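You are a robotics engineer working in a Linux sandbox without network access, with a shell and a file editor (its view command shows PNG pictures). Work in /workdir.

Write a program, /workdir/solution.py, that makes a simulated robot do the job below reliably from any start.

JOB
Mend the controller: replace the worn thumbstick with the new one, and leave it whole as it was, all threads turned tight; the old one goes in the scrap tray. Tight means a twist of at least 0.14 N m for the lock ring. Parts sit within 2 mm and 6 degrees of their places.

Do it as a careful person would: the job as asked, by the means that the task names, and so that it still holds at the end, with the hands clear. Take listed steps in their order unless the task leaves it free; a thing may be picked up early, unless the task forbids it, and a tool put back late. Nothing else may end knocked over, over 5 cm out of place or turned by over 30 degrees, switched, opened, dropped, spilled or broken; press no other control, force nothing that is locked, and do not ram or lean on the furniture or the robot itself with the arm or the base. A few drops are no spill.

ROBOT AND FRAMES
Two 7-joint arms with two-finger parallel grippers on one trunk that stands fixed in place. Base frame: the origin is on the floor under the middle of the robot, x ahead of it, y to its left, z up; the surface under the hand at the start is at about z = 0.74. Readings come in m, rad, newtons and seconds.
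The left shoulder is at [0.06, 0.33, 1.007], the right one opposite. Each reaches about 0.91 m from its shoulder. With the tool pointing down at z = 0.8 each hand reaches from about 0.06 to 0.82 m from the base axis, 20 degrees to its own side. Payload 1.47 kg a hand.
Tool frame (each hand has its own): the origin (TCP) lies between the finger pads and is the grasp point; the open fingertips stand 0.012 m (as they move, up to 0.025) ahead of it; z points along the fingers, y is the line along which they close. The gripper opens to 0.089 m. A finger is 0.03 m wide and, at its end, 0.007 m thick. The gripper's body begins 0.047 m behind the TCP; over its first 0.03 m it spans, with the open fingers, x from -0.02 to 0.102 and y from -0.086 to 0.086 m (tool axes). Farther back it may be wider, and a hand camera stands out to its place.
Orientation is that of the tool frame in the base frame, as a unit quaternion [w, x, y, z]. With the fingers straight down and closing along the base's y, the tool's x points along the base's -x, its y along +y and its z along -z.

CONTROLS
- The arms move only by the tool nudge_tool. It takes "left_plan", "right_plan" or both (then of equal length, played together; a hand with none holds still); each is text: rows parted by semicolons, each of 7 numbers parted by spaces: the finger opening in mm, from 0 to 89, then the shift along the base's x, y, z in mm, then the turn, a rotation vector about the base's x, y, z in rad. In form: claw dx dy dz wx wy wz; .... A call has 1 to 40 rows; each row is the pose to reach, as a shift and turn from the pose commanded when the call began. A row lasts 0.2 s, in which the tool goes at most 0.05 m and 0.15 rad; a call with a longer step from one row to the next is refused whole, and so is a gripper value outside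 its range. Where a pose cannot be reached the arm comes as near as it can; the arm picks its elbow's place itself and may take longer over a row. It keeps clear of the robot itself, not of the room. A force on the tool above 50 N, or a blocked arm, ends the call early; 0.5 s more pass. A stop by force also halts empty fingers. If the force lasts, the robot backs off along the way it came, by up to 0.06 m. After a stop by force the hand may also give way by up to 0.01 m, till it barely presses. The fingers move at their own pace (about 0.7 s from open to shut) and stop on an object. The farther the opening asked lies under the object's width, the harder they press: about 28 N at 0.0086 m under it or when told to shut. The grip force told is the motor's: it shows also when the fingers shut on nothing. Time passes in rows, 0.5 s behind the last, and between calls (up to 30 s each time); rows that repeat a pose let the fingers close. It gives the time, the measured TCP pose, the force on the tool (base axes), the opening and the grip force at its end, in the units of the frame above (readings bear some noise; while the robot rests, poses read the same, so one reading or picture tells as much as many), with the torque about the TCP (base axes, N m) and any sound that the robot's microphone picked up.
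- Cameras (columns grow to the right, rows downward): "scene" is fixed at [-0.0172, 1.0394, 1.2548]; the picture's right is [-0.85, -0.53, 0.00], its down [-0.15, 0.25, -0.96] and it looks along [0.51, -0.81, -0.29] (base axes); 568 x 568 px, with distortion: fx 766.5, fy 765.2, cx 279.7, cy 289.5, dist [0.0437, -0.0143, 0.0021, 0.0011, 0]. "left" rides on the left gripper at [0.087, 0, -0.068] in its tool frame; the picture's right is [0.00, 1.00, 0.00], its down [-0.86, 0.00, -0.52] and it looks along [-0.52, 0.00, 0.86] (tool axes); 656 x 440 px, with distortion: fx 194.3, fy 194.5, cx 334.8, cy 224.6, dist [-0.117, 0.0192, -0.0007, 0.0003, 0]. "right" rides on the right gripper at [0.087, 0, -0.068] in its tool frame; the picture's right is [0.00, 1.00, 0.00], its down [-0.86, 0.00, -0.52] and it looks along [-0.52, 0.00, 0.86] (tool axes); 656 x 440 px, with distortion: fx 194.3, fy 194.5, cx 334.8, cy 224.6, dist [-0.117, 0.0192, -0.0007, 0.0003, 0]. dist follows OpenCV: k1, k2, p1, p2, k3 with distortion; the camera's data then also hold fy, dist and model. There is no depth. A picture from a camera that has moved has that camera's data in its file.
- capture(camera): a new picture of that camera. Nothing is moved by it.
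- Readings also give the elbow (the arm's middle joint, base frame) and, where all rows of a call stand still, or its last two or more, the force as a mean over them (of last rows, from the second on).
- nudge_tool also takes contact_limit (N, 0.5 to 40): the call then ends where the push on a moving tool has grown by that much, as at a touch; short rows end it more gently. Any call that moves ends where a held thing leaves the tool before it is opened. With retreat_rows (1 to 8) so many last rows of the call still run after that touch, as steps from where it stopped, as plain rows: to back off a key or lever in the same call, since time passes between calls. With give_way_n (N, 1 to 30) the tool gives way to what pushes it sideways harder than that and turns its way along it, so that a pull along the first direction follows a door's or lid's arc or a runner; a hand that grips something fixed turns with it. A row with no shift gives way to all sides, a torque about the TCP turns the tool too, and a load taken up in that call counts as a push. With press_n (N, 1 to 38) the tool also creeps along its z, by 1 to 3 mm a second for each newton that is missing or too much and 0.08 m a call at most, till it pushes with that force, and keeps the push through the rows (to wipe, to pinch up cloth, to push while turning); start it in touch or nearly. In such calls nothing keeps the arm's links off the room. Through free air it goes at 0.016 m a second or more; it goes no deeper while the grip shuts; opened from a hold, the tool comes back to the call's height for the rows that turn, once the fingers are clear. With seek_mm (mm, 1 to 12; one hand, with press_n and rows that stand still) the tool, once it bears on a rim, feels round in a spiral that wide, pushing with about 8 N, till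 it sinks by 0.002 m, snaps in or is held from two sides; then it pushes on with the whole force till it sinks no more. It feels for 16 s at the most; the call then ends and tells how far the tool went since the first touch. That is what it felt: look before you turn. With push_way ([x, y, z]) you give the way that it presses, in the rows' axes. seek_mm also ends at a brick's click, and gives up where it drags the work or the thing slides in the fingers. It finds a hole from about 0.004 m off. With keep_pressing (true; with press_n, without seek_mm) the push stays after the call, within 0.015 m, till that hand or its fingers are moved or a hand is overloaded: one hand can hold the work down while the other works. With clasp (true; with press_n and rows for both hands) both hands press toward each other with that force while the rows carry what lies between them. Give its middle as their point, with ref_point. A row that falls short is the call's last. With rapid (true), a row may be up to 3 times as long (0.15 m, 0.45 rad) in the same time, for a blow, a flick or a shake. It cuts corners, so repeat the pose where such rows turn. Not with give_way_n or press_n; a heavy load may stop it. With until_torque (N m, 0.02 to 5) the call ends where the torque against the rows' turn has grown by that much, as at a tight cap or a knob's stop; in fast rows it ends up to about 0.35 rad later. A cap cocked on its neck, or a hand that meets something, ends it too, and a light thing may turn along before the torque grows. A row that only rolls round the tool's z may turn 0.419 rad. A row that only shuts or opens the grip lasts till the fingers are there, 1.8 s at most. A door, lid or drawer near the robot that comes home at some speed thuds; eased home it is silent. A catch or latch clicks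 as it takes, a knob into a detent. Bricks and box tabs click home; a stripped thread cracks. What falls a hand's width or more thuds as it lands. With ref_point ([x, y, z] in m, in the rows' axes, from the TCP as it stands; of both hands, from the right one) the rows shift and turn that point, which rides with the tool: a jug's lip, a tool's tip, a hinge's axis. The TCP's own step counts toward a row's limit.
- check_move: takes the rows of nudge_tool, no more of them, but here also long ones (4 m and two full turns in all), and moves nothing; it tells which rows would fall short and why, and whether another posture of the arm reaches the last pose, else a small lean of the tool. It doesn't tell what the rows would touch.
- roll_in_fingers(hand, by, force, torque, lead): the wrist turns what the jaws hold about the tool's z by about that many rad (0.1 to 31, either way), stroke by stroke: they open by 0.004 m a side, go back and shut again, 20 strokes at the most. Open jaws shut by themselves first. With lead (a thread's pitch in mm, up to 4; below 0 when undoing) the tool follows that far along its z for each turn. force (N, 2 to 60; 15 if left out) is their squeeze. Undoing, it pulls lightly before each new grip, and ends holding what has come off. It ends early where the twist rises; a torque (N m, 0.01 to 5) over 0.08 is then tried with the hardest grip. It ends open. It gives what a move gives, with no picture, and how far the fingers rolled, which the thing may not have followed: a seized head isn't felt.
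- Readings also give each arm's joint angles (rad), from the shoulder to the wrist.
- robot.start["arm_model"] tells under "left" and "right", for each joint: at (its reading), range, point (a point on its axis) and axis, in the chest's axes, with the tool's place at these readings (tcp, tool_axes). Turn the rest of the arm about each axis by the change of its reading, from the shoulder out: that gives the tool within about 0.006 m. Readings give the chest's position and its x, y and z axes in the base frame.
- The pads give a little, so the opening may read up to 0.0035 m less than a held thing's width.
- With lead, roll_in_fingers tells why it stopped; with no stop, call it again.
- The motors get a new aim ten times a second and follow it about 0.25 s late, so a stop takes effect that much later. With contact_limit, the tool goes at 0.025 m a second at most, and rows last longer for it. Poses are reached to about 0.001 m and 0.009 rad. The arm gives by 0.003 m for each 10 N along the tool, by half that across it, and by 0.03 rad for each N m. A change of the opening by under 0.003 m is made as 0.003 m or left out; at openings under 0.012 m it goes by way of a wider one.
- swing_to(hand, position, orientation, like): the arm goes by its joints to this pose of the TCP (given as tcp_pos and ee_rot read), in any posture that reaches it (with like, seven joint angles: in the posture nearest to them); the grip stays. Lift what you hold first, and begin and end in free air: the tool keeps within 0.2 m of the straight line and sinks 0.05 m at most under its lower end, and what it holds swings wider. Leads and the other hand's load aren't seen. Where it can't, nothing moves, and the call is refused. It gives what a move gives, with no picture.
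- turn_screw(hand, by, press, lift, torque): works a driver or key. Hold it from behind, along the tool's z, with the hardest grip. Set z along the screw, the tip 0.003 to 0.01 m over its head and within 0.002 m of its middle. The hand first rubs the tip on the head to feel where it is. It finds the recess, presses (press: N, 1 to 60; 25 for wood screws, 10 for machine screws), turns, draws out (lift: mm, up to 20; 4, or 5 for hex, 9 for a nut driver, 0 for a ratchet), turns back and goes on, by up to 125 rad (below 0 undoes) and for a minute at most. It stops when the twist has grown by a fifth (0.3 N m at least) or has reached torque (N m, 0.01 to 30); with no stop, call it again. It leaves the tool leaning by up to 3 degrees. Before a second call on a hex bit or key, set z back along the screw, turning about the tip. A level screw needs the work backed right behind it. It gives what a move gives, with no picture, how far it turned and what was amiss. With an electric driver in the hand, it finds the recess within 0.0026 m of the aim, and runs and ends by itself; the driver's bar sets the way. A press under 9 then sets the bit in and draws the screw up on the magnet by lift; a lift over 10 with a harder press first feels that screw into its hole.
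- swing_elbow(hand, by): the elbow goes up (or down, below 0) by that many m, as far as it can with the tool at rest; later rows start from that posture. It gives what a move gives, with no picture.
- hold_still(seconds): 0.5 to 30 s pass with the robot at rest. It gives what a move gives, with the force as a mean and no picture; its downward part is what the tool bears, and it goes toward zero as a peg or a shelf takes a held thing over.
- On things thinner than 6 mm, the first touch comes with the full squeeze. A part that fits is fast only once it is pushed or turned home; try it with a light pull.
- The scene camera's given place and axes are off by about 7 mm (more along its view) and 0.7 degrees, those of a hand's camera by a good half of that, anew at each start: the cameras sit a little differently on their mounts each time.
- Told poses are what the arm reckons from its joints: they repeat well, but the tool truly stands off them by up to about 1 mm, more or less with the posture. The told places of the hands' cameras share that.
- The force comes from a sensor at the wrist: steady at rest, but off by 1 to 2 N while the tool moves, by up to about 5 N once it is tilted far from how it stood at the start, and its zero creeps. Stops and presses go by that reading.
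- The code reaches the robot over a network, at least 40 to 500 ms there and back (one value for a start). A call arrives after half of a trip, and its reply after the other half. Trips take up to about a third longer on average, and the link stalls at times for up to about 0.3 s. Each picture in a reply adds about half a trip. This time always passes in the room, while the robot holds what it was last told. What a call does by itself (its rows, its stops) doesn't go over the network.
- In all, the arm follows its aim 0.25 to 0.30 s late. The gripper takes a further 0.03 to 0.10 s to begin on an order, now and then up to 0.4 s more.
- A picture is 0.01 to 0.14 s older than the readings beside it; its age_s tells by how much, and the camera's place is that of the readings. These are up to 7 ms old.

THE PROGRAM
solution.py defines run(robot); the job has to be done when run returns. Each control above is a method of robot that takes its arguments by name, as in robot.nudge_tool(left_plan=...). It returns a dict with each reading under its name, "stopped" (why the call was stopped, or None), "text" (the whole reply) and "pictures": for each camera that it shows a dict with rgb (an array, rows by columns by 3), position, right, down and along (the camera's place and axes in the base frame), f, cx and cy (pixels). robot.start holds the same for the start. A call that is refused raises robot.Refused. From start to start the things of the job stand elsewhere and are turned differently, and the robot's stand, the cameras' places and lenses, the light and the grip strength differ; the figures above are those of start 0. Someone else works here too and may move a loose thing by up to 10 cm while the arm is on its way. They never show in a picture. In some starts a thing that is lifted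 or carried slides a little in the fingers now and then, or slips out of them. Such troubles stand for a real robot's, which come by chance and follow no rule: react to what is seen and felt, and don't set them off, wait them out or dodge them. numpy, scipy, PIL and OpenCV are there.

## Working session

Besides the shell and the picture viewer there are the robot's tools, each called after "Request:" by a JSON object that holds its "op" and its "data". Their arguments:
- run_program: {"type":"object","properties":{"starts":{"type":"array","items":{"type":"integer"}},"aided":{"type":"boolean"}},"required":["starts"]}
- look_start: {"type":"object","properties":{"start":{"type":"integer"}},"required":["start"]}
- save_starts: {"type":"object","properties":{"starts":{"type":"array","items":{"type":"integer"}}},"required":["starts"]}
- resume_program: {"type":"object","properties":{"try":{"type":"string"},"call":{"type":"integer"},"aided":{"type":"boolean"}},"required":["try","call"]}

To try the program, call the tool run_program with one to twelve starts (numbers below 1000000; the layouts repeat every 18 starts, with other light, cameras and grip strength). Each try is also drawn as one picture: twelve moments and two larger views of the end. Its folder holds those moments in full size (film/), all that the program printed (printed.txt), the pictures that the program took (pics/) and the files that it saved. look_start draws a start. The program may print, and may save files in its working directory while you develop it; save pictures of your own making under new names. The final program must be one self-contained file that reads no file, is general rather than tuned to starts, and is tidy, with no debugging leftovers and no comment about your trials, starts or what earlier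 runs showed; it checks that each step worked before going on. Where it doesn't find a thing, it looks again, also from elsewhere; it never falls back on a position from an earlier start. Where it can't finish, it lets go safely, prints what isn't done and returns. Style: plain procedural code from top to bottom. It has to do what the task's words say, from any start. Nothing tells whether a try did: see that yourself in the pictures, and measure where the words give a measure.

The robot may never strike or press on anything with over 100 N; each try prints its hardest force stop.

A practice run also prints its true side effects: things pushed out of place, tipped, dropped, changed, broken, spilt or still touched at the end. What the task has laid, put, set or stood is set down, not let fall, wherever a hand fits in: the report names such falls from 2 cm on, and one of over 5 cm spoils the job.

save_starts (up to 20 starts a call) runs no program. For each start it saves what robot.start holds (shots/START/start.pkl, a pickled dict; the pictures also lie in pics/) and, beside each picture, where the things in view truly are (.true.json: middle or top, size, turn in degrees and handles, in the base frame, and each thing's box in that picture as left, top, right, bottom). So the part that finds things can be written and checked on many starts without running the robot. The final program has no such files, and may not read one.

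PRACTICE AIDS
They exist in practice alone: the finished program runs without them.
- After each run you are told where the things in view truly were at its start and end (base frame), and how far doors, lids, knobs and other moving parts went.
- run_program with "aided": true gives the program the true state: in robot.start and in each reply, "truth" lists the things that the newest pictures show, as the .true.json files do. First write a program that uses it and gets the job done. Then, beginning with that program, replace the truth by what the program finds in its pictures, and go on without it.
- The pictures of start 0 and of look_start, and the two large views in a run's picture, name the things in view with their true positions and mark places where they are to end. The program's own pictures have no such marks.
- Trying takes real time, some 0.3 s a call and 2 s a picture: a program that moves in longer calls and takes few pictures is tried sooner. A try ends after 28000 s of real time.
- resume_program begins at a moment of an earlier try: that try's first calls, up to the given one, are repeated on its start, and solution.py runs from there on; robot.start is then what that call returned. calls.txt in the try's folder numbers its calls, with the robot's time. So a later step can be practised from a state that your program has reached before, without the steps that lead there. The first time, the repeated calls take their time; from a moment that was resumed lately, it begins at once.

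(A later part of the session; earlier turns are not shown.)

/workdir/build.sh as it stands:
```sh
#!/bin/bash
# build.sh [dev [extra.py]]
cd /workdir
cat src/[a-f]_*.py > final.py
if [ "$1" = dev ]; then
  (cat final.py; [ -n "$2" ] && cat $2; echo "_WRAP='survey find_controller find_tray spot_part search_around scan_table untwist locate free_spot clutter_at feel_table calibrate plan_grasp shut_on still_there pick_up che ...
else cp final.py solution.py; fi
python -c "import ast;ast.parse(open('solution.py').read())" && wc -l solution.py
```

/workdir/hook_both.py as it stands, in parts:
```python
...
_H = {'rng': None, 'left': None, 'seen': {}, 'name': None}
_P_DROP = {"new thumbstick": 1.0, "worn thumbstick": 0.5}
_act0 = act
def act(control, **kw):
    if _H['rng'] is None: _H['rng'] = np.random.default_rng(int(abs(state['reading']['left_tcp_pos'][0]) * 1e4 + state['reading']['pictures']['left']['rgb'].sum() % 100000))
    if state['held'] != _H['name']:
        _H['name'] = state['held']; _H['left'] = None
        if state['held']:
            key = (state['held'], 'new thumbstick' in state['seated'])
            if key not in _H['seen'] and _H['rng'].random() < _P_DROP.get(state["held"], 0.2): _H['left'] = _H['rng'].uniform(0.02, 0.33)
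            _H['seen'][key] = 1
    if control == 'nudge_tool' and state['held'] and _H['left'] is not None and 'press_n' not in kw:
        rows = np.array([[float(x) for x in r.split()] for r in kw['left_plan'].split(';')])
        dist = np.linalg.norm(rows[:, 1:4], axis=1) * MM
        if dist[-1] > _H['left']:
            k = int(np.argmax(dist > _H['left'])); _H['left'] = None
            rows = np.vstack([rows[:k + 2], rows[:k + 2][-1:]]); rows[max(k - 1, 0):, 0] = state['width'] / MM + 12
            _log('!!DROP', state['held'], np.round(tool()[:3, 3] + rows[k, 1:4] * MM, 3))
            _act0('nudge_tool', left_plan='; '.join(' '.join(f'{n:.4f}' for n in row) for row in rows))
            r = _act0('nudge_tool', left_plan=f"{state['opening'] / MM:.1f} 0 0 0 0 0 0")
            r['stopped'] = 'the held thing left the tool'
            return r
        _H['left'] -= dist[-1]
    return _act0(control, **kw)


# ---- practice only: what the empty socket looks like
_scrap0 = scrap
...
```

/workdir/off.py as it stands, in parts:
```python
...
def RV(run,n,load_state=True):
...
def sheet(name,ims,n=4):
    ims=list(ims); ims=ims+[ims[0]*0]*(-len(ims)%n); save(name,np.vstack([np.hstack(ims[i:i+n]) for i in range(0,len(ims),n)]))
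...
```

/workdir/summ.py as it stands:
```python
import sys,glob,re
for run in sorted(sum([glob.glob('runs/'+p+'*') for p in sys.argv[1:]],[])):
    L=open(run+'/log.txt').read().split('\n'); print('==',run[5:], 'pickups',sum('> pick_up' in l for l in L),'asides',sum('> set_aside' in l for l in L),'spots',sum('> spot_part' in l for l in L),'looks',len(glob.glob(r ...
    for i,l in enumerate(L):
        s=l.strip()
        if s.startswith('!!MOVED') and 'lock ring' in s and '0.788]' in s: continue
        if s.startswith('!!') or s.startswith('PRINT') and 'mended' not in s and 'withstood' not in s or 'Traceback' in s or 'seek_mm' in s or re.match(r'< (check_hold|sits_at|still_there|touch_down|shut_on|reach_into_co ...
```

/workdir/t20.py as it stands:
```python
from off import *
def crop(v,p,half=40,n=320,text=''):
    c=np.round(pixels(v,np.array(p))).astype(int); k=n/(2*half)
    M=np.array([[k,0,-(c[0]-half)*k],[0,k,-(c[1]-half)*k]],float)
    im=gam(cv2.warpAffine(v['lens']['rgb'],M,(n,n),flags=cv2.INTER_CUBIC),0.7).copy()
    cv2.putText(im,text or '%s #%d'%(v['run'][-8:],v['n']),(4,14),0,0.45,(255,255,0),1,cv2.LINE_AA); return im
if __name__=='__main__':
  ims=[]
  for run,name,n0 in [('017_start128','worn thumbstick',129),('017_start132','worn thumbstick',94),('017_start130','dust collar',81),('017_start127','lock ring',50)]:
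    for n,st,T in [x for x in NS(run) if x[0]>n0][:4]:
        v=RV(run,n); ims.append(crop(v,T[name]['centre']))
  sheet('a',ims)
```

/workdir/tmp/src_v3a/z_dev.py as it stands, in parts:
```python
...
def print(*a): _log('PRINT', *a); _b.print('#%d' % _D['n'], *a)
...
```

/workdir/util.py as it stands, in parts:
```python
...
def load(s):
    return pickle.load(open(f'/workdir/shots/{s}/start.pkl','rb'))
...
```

Request:
{"op": "run_program", "data": {"starts": [158,163,164,165,166,167,168,169,170,171,172,173], "aided": true}}

```text
start 158: the program ran to its end; ended at 602 s after 249 calls; force stops 0; side effects: none; picture: runs/023_start158/film.png
truly, at the start (base frame, m): new thumbstick middle [0.614, -0.181, 0.756], turned -102.0 degrees; face plate middle [0.625, 0.04, 0.798], turned -90.0 degrees; lock ring middle [0.625, 0.04, 0.788], turned -90.0 degrees; worn thumbstick middle [0.632, 0.04, 0.8], turned -90.0 degrees; scrap tray top [0.465, -0.114, 0.744], turned -113.0 degrees; scrap tray middle [0.465, -0.114, 0.753], turned -113.0 degrees
truly, at the end (base frame, m): new thumbstick middle [0.632, 0.04, 0.801], turned -90.0 degrees; face plate middle [0.625, 0.04, 0.798], turned -89.0 degrees; lock ring middle [0.625, 0.04, 0.788], turned -84.0 degrees; worn thumbstick middle [0.462, -0.108, 0.76], turned -137.0 degrees; scrap tray top [0.465, -0.114, 0.744], turned -113.0 degrees; scrap tray middle [0.465, -0.114, 0.753], turned -113.0 degrees; leaflet middle [0.913, -0.04, 0.873], turned -93.0 degrees
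#248 The controller is mended, and the worn thumbstick is in the scrap tray.

start 163: the program ran to its end; ended at 611 s after 230 calls; force stops 0; side effects: none; picture: runs/023_start163/film.png
truly, at the start (base frame, m): new thumbstick middle [0.581, -0.005, 0.756], turned 81.0 degrees; face plate middle [0.625, 0.14, 0.798], turned -90.0 degrees; lock ring middle [0.625, 0.14, 0.788], turned -90.0 degrees; worn thumbstick middle [0.632, 0.14, 0.8], turned -90.0 degrees; scrap tray top [0.642, -0.126, 0.744], turned 78.0 degrees; scrap tray middle [0.642, -0.126, 0.753], turned 78.0 degrees
truly, at the end (base frame, m): new thumbstick middle [0.632, 0.14, 0.801], turned 90.0 degrees; face plate middle [0.625, 0.141, 0.798], turned -90.0 degrees; lock ring middle [0.625, 0.14, 0.788], turned -99.0 degrees; worn thumbstick middle [0.638, -0.123, 0.76], turned -128.0 degrees; scrap tray top [0.642, -0.126, 0.744], turned 78.0 degrees; leaflet middle [0.863, 0.057, 0.873], turned -106.0 degrees; scrap tray middle [0.642, -0.126, 0.753], turned 78.0 degrees
#229 The controller is mended, and the worn thumbstick is in the scrap tray.

start 164: the program ran to its end; ended at 663 s after 246 calls; force stops 0; side effects: none; picture: runs/023_start164/film.png
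truly, at the start (base frame, m): new thumbstick middle [0.535, 0.025, 0.756], turned 61.0 degrees; face plate middle [0.625, 0.09, 0.798], turned -90.0 degrees; lock ring middle [0.625, 0.09, 0.788], turned -90.0 degrees; worn thumbstick middle [0.632, 0.09, 0.8], turned -90.0 degrees; scrap tray top [0.601, -0.104, 0.744], turned -43.0 degrees; scrap tray middle [0.601, -0.104, 0.753], turned -43.0 degrees
truly, at the end (base frame, m): new thumbstick middle [0.632, 0.09, 0.801], turned 90.0 degrees; face plate middle [0.625, 0.09, 0.798], turned -90.0 degrees; lock ring middle [0.625, 0.09, 0.788], turned -88.0 degrees; worn thumbstick middle [0.595, -0.099, 0.76], turned -129.0 degrees; scrap tray top [0.601, -0.104, 0.744], turned -43.0 degrees; scrap tray middle [0.601, -0.104, 0.753], turned -43.0 degrees; leaflet middle [0.869, -0.048, 0.873], turned -99.0 degrees
#245 The controller is mended, and the worn thumbstick is in the scrap tray.

start 165: the program ran to its end; ended at 579 s after 232 calls; force stops 0; side effects: none; picture: runs/023_start165/film.png
truly, at the start (base frame, m): new thumbstick middle [0.517, -0.048, 0.756], turned 174.0 degrees; face plate middle [0.625, 0.09, 0.798], turned -90.0 degrees; lock ring middle [0.625, 0.09, 0.788], turned -90.0 degrees; worn thumbstick middle [0.632, 0.09, 0.8], turned -90.0 degrees; scrap tray top [0.677, -0.04, 0.744], turned -91.0 degrees
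truly, at the end (base frame, m): new thumbstick middle [0.632, 0.09, 0.801], turned -180.0 degrees; face plate middle [0.626, 0.09, 0.798], turned -90.0 degrees; lock ring middle [0.625, 0.09, 0.788], turned -98.0 degrees; worn thumbstick middle [0.672, -0.038, 0.76], turned -121.0 degrees; scrap tray top [0.678, -0.04, 0.744], turned -91.0 degrees; scrap tray middle [0.678, -0.04, 0.753], turned -91.0 degrees; leaflet middle [0.855, 0.031, 0.873], turned -84.0 degrees
#231 The controller is mended, and the worn thumbstick is in the scrap tray.

start 166: the program ran to its end; ended at 611 s after 260 calls; force stops 0; side effects: none; picture: runs/023_start166/film.png
truly, at the start (base frame, m): new thumbstick middle [0.614, 0.023, 0.756], turned 138.0 degrees; face plate middle [0.675, 0.14, 0.798], turned -90.0 degrees; lock ring middle [0.675, 0.14, 0.788], turned -90.0 degrees; worn thumbstick middle [0.682, 0.14, 0.8], turned -90.0 degrees; scrap tray top [0.635, -0.149, 0.744], turned 169.0 degrees; scrap tray middle [0.635, -0.149, 0.753], turned 169.0 degrees
truly, at the end (base frame, m): new thumbstick middle [0.682, 0.14, 0.801], turned -180.0 degrees; face plate middle [0.676, 0.141, 0.798], turned -90.0 degrees; lock ring middle [0.675, 0.14, 0.788], turned -91.0 degrees; worn thumbstick middle [0.631, -0.146, 0.76], turned -130.0 degrees; scrap tray top [0.635, -0.15, 0.744], turned 169.0 degrees; leaflet middle [0.871, 0.239, 0.873], turned -76.0 degrees; scrap tray middle [0.635, -0.15, 0.753], turned 169.0 degrees
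#259 The controller is mended, and the worn thumbstick is in the scrap tray.

start 167: the program ran to its end; ended at 619 s after 253 calls; force stops 0; side effects: none; picture: runs/023_start167/film.png
truly, at the start (base frame, m): new thumbstick middle [0.706, -0.094, 0.756], turned -179.0 degrees; dust collar middle [0.632, -0.01, 0.799], turned -90.0 degrees; face plate middle [0.625, -0.01, 0.798], turned -90.0 degrees; lock ring middle [0.625, -0.01, 0.788], turned -90.0 degrees; worn thumbstick middle [0.632, -0.01, 0.8], turned -90.0 degrees; scrap tray top [0.65, -0.195, 0.744], turned -91.0 degrees
truly, at the end (base frame, m): new thumbstick middle [0.632, -0.01, 0.801], turned 180.0 degrees; dust collar middle [0.632, -0.01, 0.799], turned -90.0 degrees; face plate middle [0.626, -0.01, 0.798], turned -90.0 degrees; lock ring middle [0.625, -0.01, 0.788], turned -90.0 degrees; worn thumbstick middle [0.648, -0.192, 0.76], turned -132.0 degrees; scrap tray top [0.65, -0.195, 0.744], turned -91.0 degrees; leaflet middle [0.845, -0.091, 0.873], turned -95.0 degrees; scrap tray middle [0.65, -0.195, 0.753], turned -91.0 degrees
#252 The controller is mended, and the worn thumbstick is in the scrap tray.

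start 168: the program ran to its end; ended at 651 s after 244 calls; force stops 0; side effects: none; picture: runs/023_start168/film.png
truly, at the start (base frame, m): new thumbstick middle [0.482, -0.099, 0.756], turned -148.0 degrees; face plate middle [0.625, 0.09, 0.798], turned -90.0 degrees; lock ring middle [0.625, 0.09, 0.788], turned -90.0 degrees; worn thumbstick middle [0.632, 0.09, 0.8], turned -90.0 degrees; scrap tray top [0.677, -0.08, 0.744], turned -16.0 degrees; scrap tray middle [0.677, -0.08, 0.753], turned -16.0 degrees
truly, at the end (base frame, m): new thumbstick middle [0.632, 0.091, 0.801], turned -180.0 degrees; face plate middle [0.626, 0.091, 0.798], turned -90.0 degrees; lock ring middle [0.625, 0.09, 0.788], turned -90.0 degrees; worn thumbstick middle [0.672, -0.077, 0.76], turned -124.0 degrees; scrap tray top [0.677, -0.08, 0.744], turned -16.0 degrees; scrap tray middle [0.677, -0.08, 0.753], turned -16.0 degrees; leaflet middle [0.879, 0.025, 0.873], turned -86.0 degrees
#243 The controller is mended, and the worn thumbstick is in the scrap tray.

start 169: the program ran to its end; ended at 631 s after 248 calls; force stops 0; side effects: none; picture: runs/023_start169/film.png
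truly, at the start (base frame, m): new thumbstick middle [0.775, 0.025, 0.756], turned -179.0 degrees; dust collar middle [0.732, 0.14, 0.799], turned -90.0 degrees; face plate middle [0.725, 0.14, 0.798], turned -90.0 degrees; lock ring middle [0.725, 0.14, 0.788], turned -90.0 degrees; worn thumbstick middle [0.732, 0.14, 0.8], turned -90.0 degrees; scrap tray top [0.691, -0.106, 0.744], turned 3.0 degrees
truly, at the end (base frame, m): new thumbstick middle [0.732, 0.14, 0.801], turned -180.0 degrees; dust collar middle [0.732, 0.14, 0.799], turned -90.0 degrees; face plate middle [0.726, 0.14, 0.798], turned -90.0 degrees; lock ring middle [0.725, 0.14, 0.788], turned -91.0 degrees; worn thumbstick middle [0.689, -0.104, 0.76], turned -125.0 degrees; scrap tray top [0.692, -0.106, 0.744], turned 3.0 degrees; leaflet middle [0.945, 0.033, 0.873], turned -97.0 degrees; scrap tray middle [0.692, -0.106, 0.753], turned 3.0 degrees
#247 The controller is mended, and the worn thumbstick is in the scrap tray.

start 170: the program ran to its end; ended at 630 s after 257 calls; force stops 0; side effects: none; picture: runs/023_start170/film.png
truly, at the start (base frame, m): new thumbstick middle [0.651, -0.017, 0.756], turned -159.0 degrees; dust collar middle [0.632, 0.04, 0.799], turned -90.0 degrees; face plate middle [0.625, 0.04, 0.798], turned -90.0 degrees; lock ring middle [0.625, 0.04, 0.788], turned -90.0 degrees; worn thumbstick middle [0.632, 0.04, 0.8], turned -90.0 degrees; scrap tray top [0.608, -0.154, 0.744], turned -105.0 degrees; scrap tray middle [0.608, -0.154, 0.753], turned -105.0 degrees
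truly, at the end (base frame, m): new thumbstick middle [0.632, 0.04, 0.801], turned -180.0 degrees; dust collar middle [0.633, 0.04, 0.799], turned -90.0 degrees; face plate middle [0.626, 0.04, 0.798], turned -90.0 degrees; lock ring middle [0.625, 0.04, 0.788], turned -89.0 degrees; worn thumbstick middle [0.604, -0.149, 0.76], turned -131.0 degrees; scrap tray top [0.608, -0.154, 0.744], turned -105.0 degrees; scrap tray middle [0.608, -0.154, 0.753], turned -105.0 degrees; leaflet middle [0.874, -0.07, 0.873], turned -77.0 degrees
#256 The controller is mended, and the worn thumbstick is in the scrap tray.

start 171: the program ran to its end; ended at 644 s after 262 calls; force stops 0; side effects: none; picture: runs/023_start171/film.png
truly, at the start (base frame, m): new thumbstick middle [0.53, 0.227, 0.756], turned 86.0 degrees; face plate middle [0.575, 0.09, 0.798], turned -90.0 degrees; lock ring middle [0.575, 0.09, 0.788], turned -90.0 degrees; worn thumbstick middle [0.582, 0.09, 0.8], turned -90.0 degrees; scrap tray top [0.473, -0.205, 0.744], turned 138.0 degrees; scrap tray middle [0.473, -0.205, 0.753], turned 138.0 degrees
truly, at the end (base frame, m): new thumbstick middle [0.582, 0.09, 0.801], turned 90.0 degrees; face plate middle [0.575, 0.09, 0.798], turned -90.0 degrees; lock ring middle [0.575, 0.09, 0.788], turned -97.0 degrees; worn thumbstick middle [0.47, -0.198, 0.76], turned -142.0 degrees; scrap tray top [0.473, -0.205, 0.744], turned 138.0 degrees; leaflet middle [0.812, 0.032, 0.873], turned -85.0 degrees; scrap tray middle [0.473, -0.205, 0.753], turned 138.0 degrees
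#261 The controller is mended, and the worn thumbstick is in the scrap tray.

start 172: the program ran to its end; ended at 609 s after 253 calls; force stops 0; side effects: none; picture: runs/023_start172/film.png
truly, at the start (base frame, m): new thumbstick middle [0.652, -0.068, 0.756], turned -167.0 degrees; face plate middle [0.675, 0.04, 0.798], turned -90.0 degrees; lock ring middle [0.675, 0.04, 0.788], turned -90.0 degrees; worn thumbstick middle [0.682, 0.04, 0.8], turned -90.0 degrees; scrap tray top [0.556, -0.177, 0.744], turned -173.0 degrees; scrap tray middle [0.556, -0.177, 0.753], turned -173.0 degrees
truly, at the end (base frame, m): new thumbstick middle [0.682, 0.04, 0.801], turned 179.0 degrees; face plate middle [0.676, 0.04, 0.798], turned -90.0 degrees; lock ring middle [0.675, 0.04, 0.788], turned -89.0 degrees; worn thumbstick middle [0.551, -0.172, 0.76], turned -135.0 degrees; scrap tray top [0.556, -0.177, 0.744], turned -173.0 degrees; leaflet middle [0.907, -0.03, 0.873], turned -85.0 degrees; scrap tray middle [0.556, -0.177, 0.753], turned -173.0 degrees
#252 The controller is mended, and the worn thumbstick is in the scrap tray.

start 173: the program ran to its end; ended at 593 s after 241 calls; force stops 0; side effects: none; picture: runs/023_start173/film.png
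truly, at the start (base frame, m): new thumbstick middle [0.578, -0.003, 0.756], turned 85.0 degrees; face plate middle [0.575, 0.14, 0.798], turned -90.0 degrees; lock ring middle [0.575, 0.14, 0.788], turned -90.0 degrees; worn thumbstick middle [0.582, 0.14, 0.8], turned -90.0 degrees; scrap tray top [0.509, -0.189, 0.744], turned -81.0 degrees; scrap tray middle [0.509, -0.189, 0.753], turned -81.0 degrees
truly, at the end (base frame, m): new thumbstick middle [0.582, 0.14, 0.801], turned 90.0 degrees; face plate middle [0.575, 0.14, 0.798], turned -90.0 degrees; lock ring middle [0.575, 0.14, 0.788], turned -98.0 degrees; worn thumbstick middle [0.505, -0.181, 0.76], turned -138.0 degrees; scrap tray top [0.509, -0.189, 0.744], turned -81.0 degrees; leaflet middle [0.838, 0.122, 0.873], turned -79.0 degrees; scrap tray middle [0.509, -0.189, 0.753], turned -81.0 degrees
#240 The controller is mended, and the worn thumbstick is in the scrap tray.
```

```bash
cd /workdir && python summ.py 023 | cut -c1-220; grep -h -A1 "stopped in row.*contact_limit': 3}" runs/023*/log.txt | grep -B1 -E "^< feel|^  #.*captur" | head; for r in runs/023*; do python - <<EOF
import pickle
d=pickle.load(open('$r/views.pkl','rb')); print('$r'[5:], round(d['views'][-1]['state']['table']*1000,1), end='; ')
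EOF
done
```

```text
== 023_start158 pickups 5 asides 4 spots 9 looks 49
== 023_start163 pickups 4 asides 3 spots 8 looks 45
== 023_start164 pickups 5 asides 4 spots 9 looks 49
   #146 t=396.9 nudge <[636.   90.2 814.7] yaw -0.3 up 178.9> F [-0.5, -0.1, 0.5] Tz 0.02 gap 0.0167 27.7 q [ 0.5  0.7 -0.1  1.5  0.1  1.   0.3] stopped in row 4 (left hand)
   #199 t=512.6 nudge <[623.   90.4 818. ] yaw -0.2 up 178.2> F [-0.5, -0.6, 0.5] Tz -0.01 gap 0.042 27.6 q [ 0.7  0.7 -0.4  1.6  0.3  0.9  0.2] stopped in row 4 (left hand)
   #223 t=567.5 nudge <[623.6  89.9 808.6] yaw 0.2 up 178.9> F [-0.3, -0.5, 0.5] Tz 0.01 gap 0.0543 28.1 q [ 0.7  0.7 -0.4  1.6  0.3  0.9  0.2] stopped in row 4 (left hand):
== 023_start165 pickups 4 asides 3 spots 8 looks 45
== 023_start166 pickups 4 asides 3 spots 9 looks 47
   !!MOVED #153 dust collar [0.523, -0.01, 0.744] -90.0 -> [0.566, 0.062, 0.744] -90.0 0 tcp [0.5267, -0.0096, 0.783]
   < still_there False 0.0s T [0.566, 0.062, 0.744] -90.0 0
== 023_start167 pickups 5 asides 4 spots 9 looks 49
== 023_start168 pickups 4 asides 3 spots 8 looks 45
   #136 t=375.7 nudge <[634.5  90.7 814.8] yaw 0.0 up 178.8> F [-0.2, 0.1, 1.5] Tz 0.01 gap 0.0167 20.1 q [ 0.4  0.7  0.   1.6 -0.   0.9  0.4] stopped in row 4 (left hand): 
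== 023_start169 pickups 5 asides 4 spots 9 looks 49
   < check_hold False 0.1s T [0.574, 0.02, 0.834] -95.0 1 <[-4.4  0.  32.5] yaw 5.6 up 177.5>
== 023_start170 pickups 5 asides 4 spots 10 looks 51
   !!MOVED #180 face plate [0.52, 0.167, 0.749] -90.0 -> [0.582, 0.157, 0.749] -90.0 0 tcp [0.5194, 0.1678, 0.791]
   < still_there False 0.0s T [0.582, 0.157, 0.749] -90.0 0
== 023_start171 pickups 5 asides 4 spots 10 looks 52
   !!MOVED #110 new thumbstick [0.53, 0.227, 0.756] 86.0 -> [0.617, 0.192, 0.756] 83.0 0 tcp [0.5341, 0.2269, 0.807]
   < still_there False 0.0s T [0.617, 0.192, 0.756] 83.0 0
   !!SLIDE #181 face plate [-0.24  0.41 21.3 ] [ 9.05  0.   24.22] [0.584, 0.091, 0.831] -98.0 36 0.0416
   < check_hold False 0.1s T [0.584, 0.091, 0.831] -98.0 36 <[ 5.3 -0.  31.7] yaw 9.7 up 149.4>
== 023_start172 pickups 5 asides 4 spots 10 looks 51
   < check_hold False 0.1s T [0.563, 0.288, 0.843] -166.0 11 <[-5.9  0.  48.1] yaw -15.2 up 168.7>
   #140 t=356.4 nudge <[685.9  40.2 814.3] yaw -0.7 up 179.8> F [-0.1, 0.3, -0.1] Tz -0.01 gap 0.0168 27.9 q [ 0.4  1.   0.   1.  -0.   1.2  0.4] stopped in row 4 (left hand
   !!MOVED #154 dust collar [0.657, 0.298, 0.744] -90.0 -> [0.705, 0.213, 0.744] -91.0 0 tcp [0.6607, 0.2972, 0.7832]
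   < still_there False 0.0s T [0.705, 0.213, 0.744] -91.0 0
== 023_start173 pickups 4 asides 3 spots 8 looks 45
   #136 t=344.4 nudge <[584.7 140.1 814.7] yaw 0.1 up 179.1> F [0.6, -0.8, 1.5] Tz 0.01 gap 0.0166 28.3 q [ 0.5  0.5 -0.2  1.9  0.1  0.8  0.3] stopped in row 4 (left hand): 
  #33 t=65.7 nudge <[625.1 182.8 766.2] yaw 0.3 up 179.7> F [-0.1, 0.1, 0.3] Tz -0.01 gap 0.0198 0.1 q [ 0.5  0.7 -0.3  1.7  0.2  0.8  0.1] stopped in row 12 touch   {'contact_limit': 3}
< feel_table None 7.5s  
--
  #33 t=81.2 nudge <[650.3 277.8 766. ] yaw 0.1 up 179.8> F [0.0, -0.6, 0.4] Tz 0.0 gap 0.0197 0.1 q [ 0.7  0.9 -0.8  1.7  0.7  0.9 -0.3] stopped in row 12 touch   {'contact_limit': 3}
< feel_table None 8.2s  
--
  #33 t=72.9 nudge <[637.6 230.4 765.3] yaw 0.0 up 179.9> F [-0.2, -0.2, 0.2] Tz 0.0 gap 0.0196 0.0 q [ 0.7  0.8 -0.6  1.7  0.5  0.8 -0.2] stopped in row 13 touch   {'contact_limit': 3}
< feel_table None 7.9s  
--
  #33 t=77.4 nudge <[637.7 229.9 765.3] yaw -0.1 up 179.9> F [-0.1, -0.1, 0.2] Tz -0.01 gap 0.0199 0.0 q [ 0.1  0.7  0.1  1.7 -0.1  0.8  0.2] stopped in row 13 touch   {'contact_limit': 3}
023_start158 741.0; 023_start163 740.8; 023_start164 740.1; 023_start165 740.1; 023_start166 740.1; 023_start167 739.7; 023_start168 740.4; 023_start169 740.0; 023_start170 739.5; 023_start171 740.3; 023_start172 740.0; 023_start173 740.4; 
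```

View /workdir/runs/023_start158/film.png

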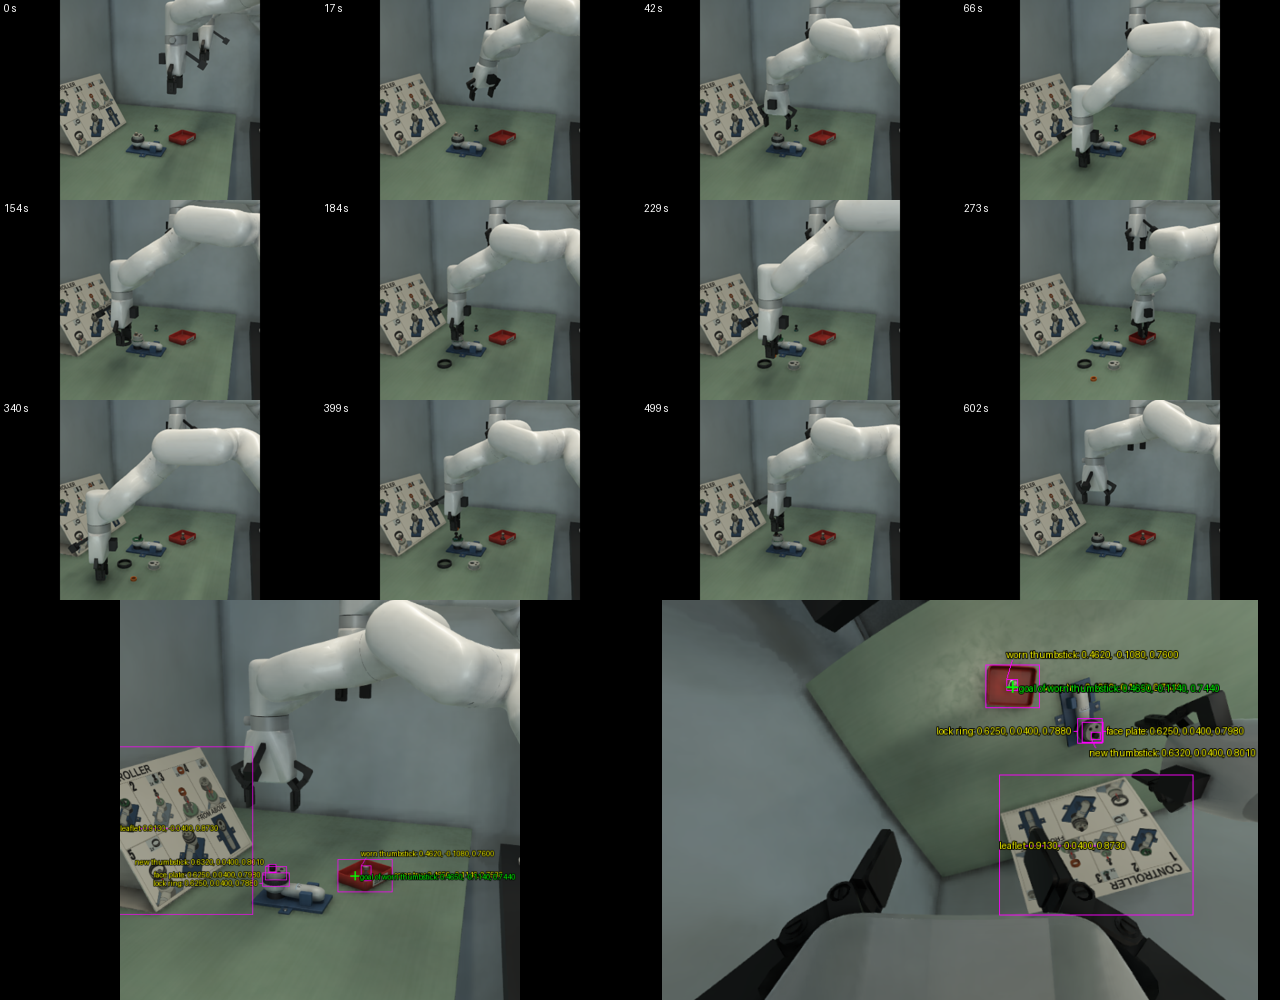

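```bash
cd /workdir && cat > t46.py <<'EOF'
from t20 import *
c=[]
for run in sorted(glob.glob('runs/023*')+glob.glob('runs/020*')):
    if not os.path.exists(run+'/pics'): continue
    d=pk(run+'/views.pkl')
    for v in d['views']:
        T=v['truth'].get('new thumbstick')
        if not T or T['tilt']>3 or T['centre'][2]>0.76 or 'new thumbstick' not in v['state']['places']: continue
        e=v['camera'][:3,3]-T['centre']; dist=np.linalg.norm(e)
        if dist<0.125 and np.linalg.norm(v['tool'][:2,3]-T['centre'][:2])<0.01:
            c.append((int(round((np.degrees(np.arctan2(e[1],e[0]))-T['yaw'])/90))%4,dist,run,v['n'],T))
ims=[]
for k in range(4):
    s=sorted([x for x in c if x[0]==k],key=lambda x:x[1])[:4]
    for _,dist,run,n,T in s: ims.append(crop(RV(run,n),T['centre'],half=42,n=300,text='side %d %s'%(k,run[-8:])))
    ims+=[np.zeros((300,300,3),np.uint8)]*(4-len(s))
sheet('a',ims)
EOF
python t46.py
```

```text
(no output)
```

View /workdir/tmp/a.png

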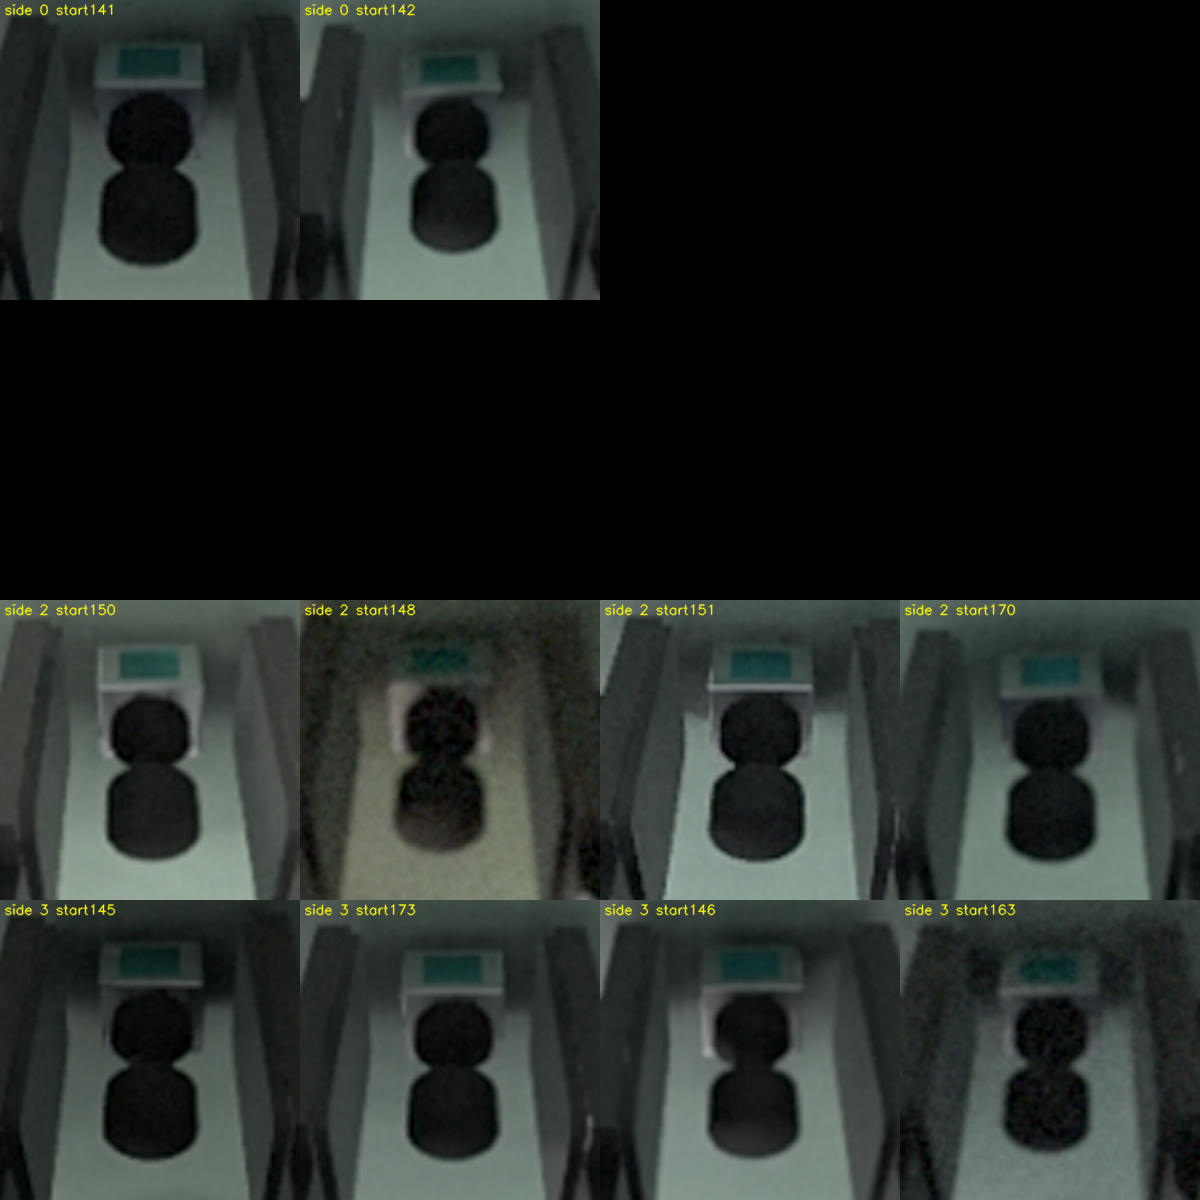

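```bash
cd /workdir && cat > t47.py <<'EOF'
from t20 import *
c=[]
for run in sorted(glob.glob('runs/02*')):
    if not os.path.exists(run+'/pics') or not os.path.exists(run+'/views.pkl'): continue
    d=pk(run+'/views.pkl')
    for v in d['views']:
        T=v['truth'].get('new thumbstick')
        if not T or T['tilt']>3: continue
        e=v['camera'][:3,3]-T['centre']; dist=np.linalg.norm(e)
        a=(np.degrees(np.arctan2(e[1],e[0]))-T['yaw'])%360
        if dist<0.15 and abs(a-90)<30 and np.hypot(*e[:2])>0.06 and 'dust collar' not in (v['state']['seated']|{v['state']['held']}) and (T['centre'][2]<0.76 or v['state']['held']=='new thumbstick'):
            c.append((dist,run,v['n'],T))
seen=set(); ims=[]
for dist,run,n,T in sorted(c,key=lambda x:x[0]):
    if (run,T['centre'][2]>0.76) in seen: continue
    seen.add((run,T['centre'][2]>0.76)); ims.append(crop(RV(run,n),T['centre'],half=42,n=300,text='side 1 %s'%(run[-8:])))
print(len(ims)); sheet('a',ims[:8])
EOF
python t47.py
```

```text
9
```

View /workdir/tmp/a.png

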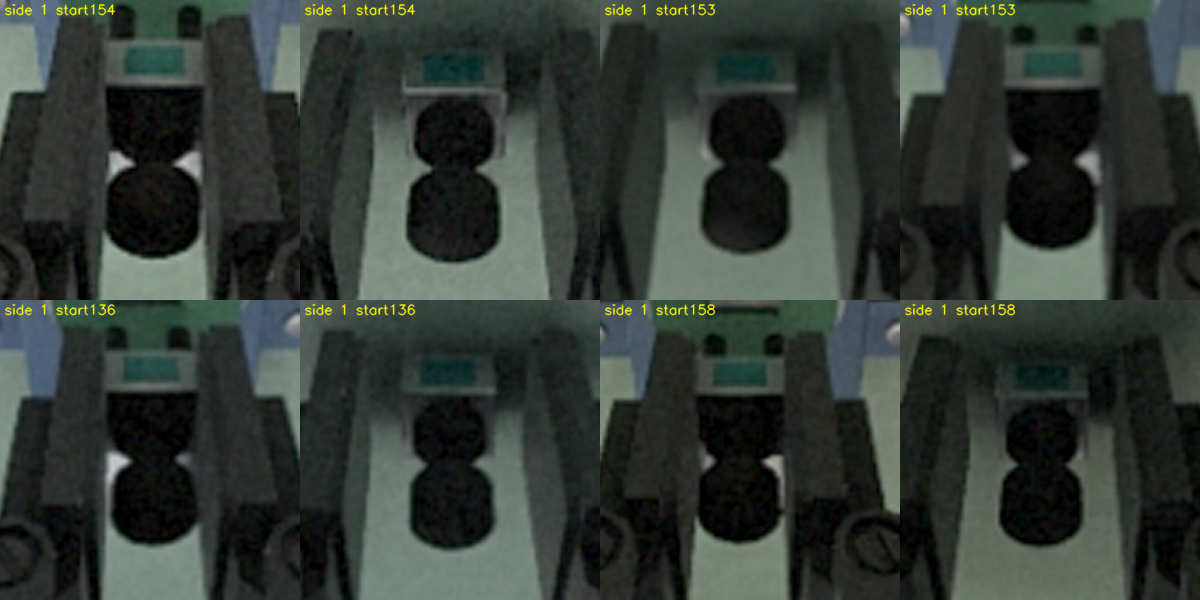

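```bash
cd /workdir && python - <<'EOF'
s=open('hook_both.py').read()
s=s[:s.index('# ---- practice only: what the empty')].replace('{"new thumbstick": 1.0, "worn thumbstick": 0.5}','{"face plate": 0.8, "lock ring": 0.3}').replace('0.2): _H','0.0): _H')
open('hook_plate.py','w').write(s)
EOF
rm -rf runs/019*/pics runs/021*/pics; ./build.sh dev hook_plate.py; df -h /workdir | tail -1
```

```text
1451 solution.py
/dev/vda        252G  3.0G   79G   4% /
```

Request:
{"op": "run_program", "data": {"starts": [137,174,175,176,177,178,179,180], "aided": true}}

```text
start 137: the program ran to its end; ended at 752 s after 311 calls; force stops 0; side effects: none; picture: runs/024_start137/film.png
truly, at the start (base frame, m): new thumbstick middle [0.578, -0.003, 0.756], turned 85.0 degrees; face plate middle [0.575, 0.14, 0.798], turned -90.0 degrees; lock ring middle [0.575, 0.14, 0.788], turned -90.0 degrees; worn thumbstick middle [0.582, 0.14, 0.8], turned -90.0 degrees; scrap tray top [0.509, -0.188, 0.744], turned -81.0 degrees; scrap tray middle [0.509, -0.188, 0.753], turned -81.0 degrees
truly, at the end (base frame, m): new thumbstick middle [0.582, 0.14, 0.801], turned 91.0 degrees; face plate middle [0.576, 0.14, 0.798], turned -90.0 degrees; lock ring middle [0.575, 0.14, 0.788], turned -86.0 degrees; worn thumbstick middle [0.506, -0.182, 0.76], turned -139.0 degrees; scrap tray top [0.509, -0.188, 0.744], turned -81.0 degrees; leaflet middle [0.838, 0.122, 0.873], turned -79.0 degrees; scrap tray middle [0.509, -0.188, 0.753], turned -81.0 degrees
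#60 The face plate slipped out of the fingers.
#188 The face plate slipped out of the fingers.
#308 The controller is mended, and the worn thumbstick is in the scrap tray.

start 174: the program ran to its end; ended at 775 s after 315 calls; force stops 0; side effects: none; picture: runs/024_start174/film.png
truly, at the start (base frame, m): new thumbstick middle [0.774, 0.042, 0.756], turned 108.0 degrees; face plate middle [0.725, 0.14, 0.798], turned -90.0 degrees; lock ring middle [0.725, 0.14, 0.788], turned -90.0 degrees; worn thumbstick middle [0.732, 0.14, 0.8], turned -90.0 degrees; scrap tray top [0.645, -0.101, 0.744], turned 164.0 degrees
truly, at the end (base frame, m): new thumbstick middle [0.732, 0.14, 0.801], turned 90.0 degrees; face plate middle [0.724, 0.14, 0.798], turned -90.0 degrees; lock ring middle [0.725, 0.14, 0.788], turned -90.0 degrees; worn thumbstick middle [0.64, -0.098, 0.76], turned -126.0 degrees; scrap tray top [0.645, -0.101, 0.744], turned 164.0 degrees; leaflet middle [0.993, 0.154, 0.873], turned -96.0 degrees; scrap tray middle [0.645, -0.101, 0.753], turned 164.0 degrees
#64 The face plate slipped out of the fingers.
#269 The lock ring slipped out of the fingers.
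#312 The controller is mended, and the worn thumbstick is in the scrap tray.

start 175: the program ran to its end; ended at 731 s after 310 calls; force stops 0; side effects: none; picture: runs/024_start175/film.png
truly, at the start (base frame, m): new thumbstick middle [0.705, -0.013, 0.756], turned 165.0 degrees; face plate middle [0.675, 0.04, 0.798], turned -90.0 degrees; lock ring middle [0.675, 0.04, 0.788], turned -90.0 degrees; worn thumbstick middle [0.682, 0.04, 0.8], turned -90.0 degrees; scrap tray top [0.613, -0.089, 0.744], turned 88.0 degrees; scrap tray middle [0.613, -0.089, 0.753], turned 88.0 degrees
truly, at the end (base frame, m): new thumbstick middle [0.682, 0.04, 0.801], turned -180.0 degrees; face plate middle [0.676, 0.04, 0.798], turned -89.0 degrees; lock ring middle [0.675, 0.04, 0.788], turned -79.0 degrees; worn thumbstick middle [0.608, -0.084, 0.76], turned -127.0 degrees; scrap tray top [0.613, -0.089, 0.744], turned 88.0 degrees; scrap tray middle [0.613, -0.089, 0.753], turned 88.0 degrees; leaflet middle [0.916, 0.118, 0.873], turned -99.0 degrees
#200 The face plate slipped out of the fingers.
#308 The controller is mended, and the worn thumbstick is in the scrap tray.

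start 176: the program ran to its end; ended at 744 s after 282 calls; force stops 0; side effects: none; picture: runs/024_start176/film.png
truly, at the start (base frame, m): new thumbstick middle [0.614, -0.181, 0.756], turned -102.0 degrees; face plate middle [0.625, 0.04, 0.798], turned -90.0 degrees; lock ring middle [0.625, 0.04, 0.788], turned -90.0 degrees; worn thumbstick middle [0.632, 0.04, 0.8], turned -90.0 degrees; scrap tray top [0.465, -0.114, 0.744], turned -113.0 degrees; scrap tray middle [0.465, -0.114, 0.753], turned -113.0 degrees
truly, at the end (base frame, m): new thumbstick middle [0.632, 0.04, 0.801], turned -90.0 degrees; face plate middle [0.625, 0.04, 0.798], turned -90.0 degrees; lock ring middle [0.625, 0.04, 0.788], turned 49.0 degrees; worn thumbstick middle [0.461, -0.11, 0.76], turned -138.0 degrees; scrap tray top [0.465, -0.114, 0.744], turned -113.0 degrees; scrap tray middle [0.465, -0.114, 0.753], turned -113.0 degrees; leaflet middle [0.913, -0.04, 0.873], turned -93.0 degrees
#189 The face plate slipped out of the fingers.
#229 The lock ring slipped out of the fingers.
#279 The controller is mended, and the worn thumbstick is in the scrap tray.

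start 177: the program ran to its end; ended at 698 s after 289 calls; force stops 0; side effects: none; picture: runs/024_start177/film.png
truly, at the start (base frame, m): new thumbstick middle [0.54, -0.132, 0.756], turned -5.0 degrees; face plate middle [0.625, 0.09, 0.798], turned -90.0 degrees; lock ring middle [0.625, 0.09, 0.788], turned -90.0 degrees; worn thumbstick middle [0.632, 0.09, 0.8], turned -90.0 degrees; scrap tray top [0.674, -0.079, 0.744], turned 61.0 degrees; scrap tray middle [0.674, -0.079, 0.753], turned 61.0 degrees
truly, at the end (base frame, m): new thumbstick middle [0.632, 0.091, 0.8], turned 0.0 degrees; face plate middle [0.625, 0.091, 0.798], turned -90.0 degrees; lock ring middle [0.625, 0.09, 0.788], turned -89.0 degrees; worn thumbstick middle [0.669, -0.076, 0.76], turned -124.0 degrees; scrap tray top [0.674, -0.079, 0.744], turned 61.0 degrees; scrap tray middle [0.674, -0.079, 0.753], turned 61.0 degrees; leaflet middle [0.89, 0.135, 0.873], turned -82.0 degrees
#59 The face plate slipped out of the fingers.
#178 The face plate slipped out of the fingers.
#263 The lock ring slipped out of the fingers.
#285 The controller is mended, and the worn thumbstick is in the scrap tray.

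start 178: the program ran to its end; ended at 641 s after 274 calls; force stops 0; side effects: none; picture: runs/024_start178/film.png
truly, at the start (base frame, m): new thumbstick middle [0.607, -0.169, 0.756], turned -15.0 degrees; face plate middle [0.675, 0.14, 0.798], turned -90.0 degrees; lock ring middle [0.675, 0.14, 0.788], turned -90.0 degrees; worn thumbstick middle [0.682, 0.14, 0.8], turned -90.0 degrees; scrap tray top [0.639, -0.017, 0.744], turned 118.0 degrees
truly, at the end (base frame, m): new thumbstick middle [0.682, 0.141, 0.801], turned 0.0 degrees; face plate middle [0.675, 0.14, 0.798], turned -89.0 degrees; lock ring middle [0.675, 0.14, 0.788], turned -90.0 degrees; worn thumbstick middle [0.632, -0.013, 0.76], turned -121.0 degrees; scrap tray top [0.639, -0.017, 0.744], turned 118.0 degrees; leaflet middle [0.873, 0.191, 0.873], turned -76.0 degrees; scrap tray middle [0.639, -0.017, 0.753], turned 118.0 degrees
#62 The face plate slipped out of the fingers.
#204 The face plate slipped out of the fingers.
#271 The controller is mended, and the worn thumbstick is in the scrap tray.

start 179: the program ran to its end; ended at 612 s after 183 calls; force stops 0; side effects: none; picture: runs/024_start179/film.png
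truly, at the start (base frame, m): new thumbstick middle [0.571, -0.076, 0.756], turned -140.0 degrees; face plate middle [0.675, 0.04, 0.798], turned -90.0 degrees; lock ring middle [0.675, 0.04, 0.788], turned -90.0 degrees; worn thumbstick middle [0.682, 0.04, 0.8], turned -90.0 degrees; scrap tray top [0.697, -0.173, 0.744], turned -96.0 degrees; scrap tray middle [0.697, -0.173, 0.753], turned -96.0 degrees
truly, at the end (base frame, m): new thumbstick middle [0.571, -0.076, 0.756], turned -140.0 degrees; dust collar middle [0.682, 0.04, 0.799], turned -90.0 degrees; face plate middle [0.846, 0.276, 0.762], turned -45.0 degrees; lock ring middle [0.64, 0.187, 0.746], turned -90.0 degrees; worn thumbstick middle [0.682, 0.04, 0.8], turned -90.0 degrees; scrap tray top [0.697, -0.173, 0.744], turned -96.0 degrees; leaflet middle [0.909, 0.053, 0.873], turned -91.0 degrees; scrap tray middle [0.697, -0.173, 0.753], turned -96.0 degrees
#61 The face plate slipped out of the fingers.
#181 Stopped: the face plate was not found. Not done: take off the face plate, take off the dust collar, scrap the worn thumbstick, put in the new thumbstick, put in the dust collar, put in the face plate, screw on the lock ring.

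start 180: the program ran to its end; ended at 769 s after 279 calls; force stops 0; side effects: none; picture: runs/024_start180/film.png
truly, at the start (base frame, m): new thumbstick middle [0.713, 0.22, 0.756], turned 160.0 degrees; face plate middle [0.675, 0.14, 0.798], turned -90.0 degrees; lock ring middle [0.675, 0.14, 0.788], turned -90.0 degrees; worn thumbstick middle [0.682, 0.14, 0.8], turned -90.0 degrees; scrap tray top [0.581, -0.006, 0.744], turned -85.0 degrees; scrap tray middle [0.581, -0.006, 0.753], turned -85.0 degrees
truly, at the end (base frame, m): new thumbstick middle [0.682, 0.14, 0.801], turned 180.0 degrees; face plate middle [0.674, 0.14, 0.798], turned -90.0 degrees; lock ring middle [0.675, 0.14, 0.788], turned -90.0 degrees; worn thumbstick middle [0.574, -0.003, 0.76], turned -123.0 degrees; scrap tray top [0.581, -0.006, 0.744], turned -85.0 degrees; leaflet middle [0.908, 0.118, 0.873], turned -84.0 degrees; scrap tray middle [0.581, -0.006, 0.753], turned -85.0 degrees
#65 The face plate slipped out of the fingers.
#277 The controller is mended, and the worn thumbstick is in the scrap tray.
```

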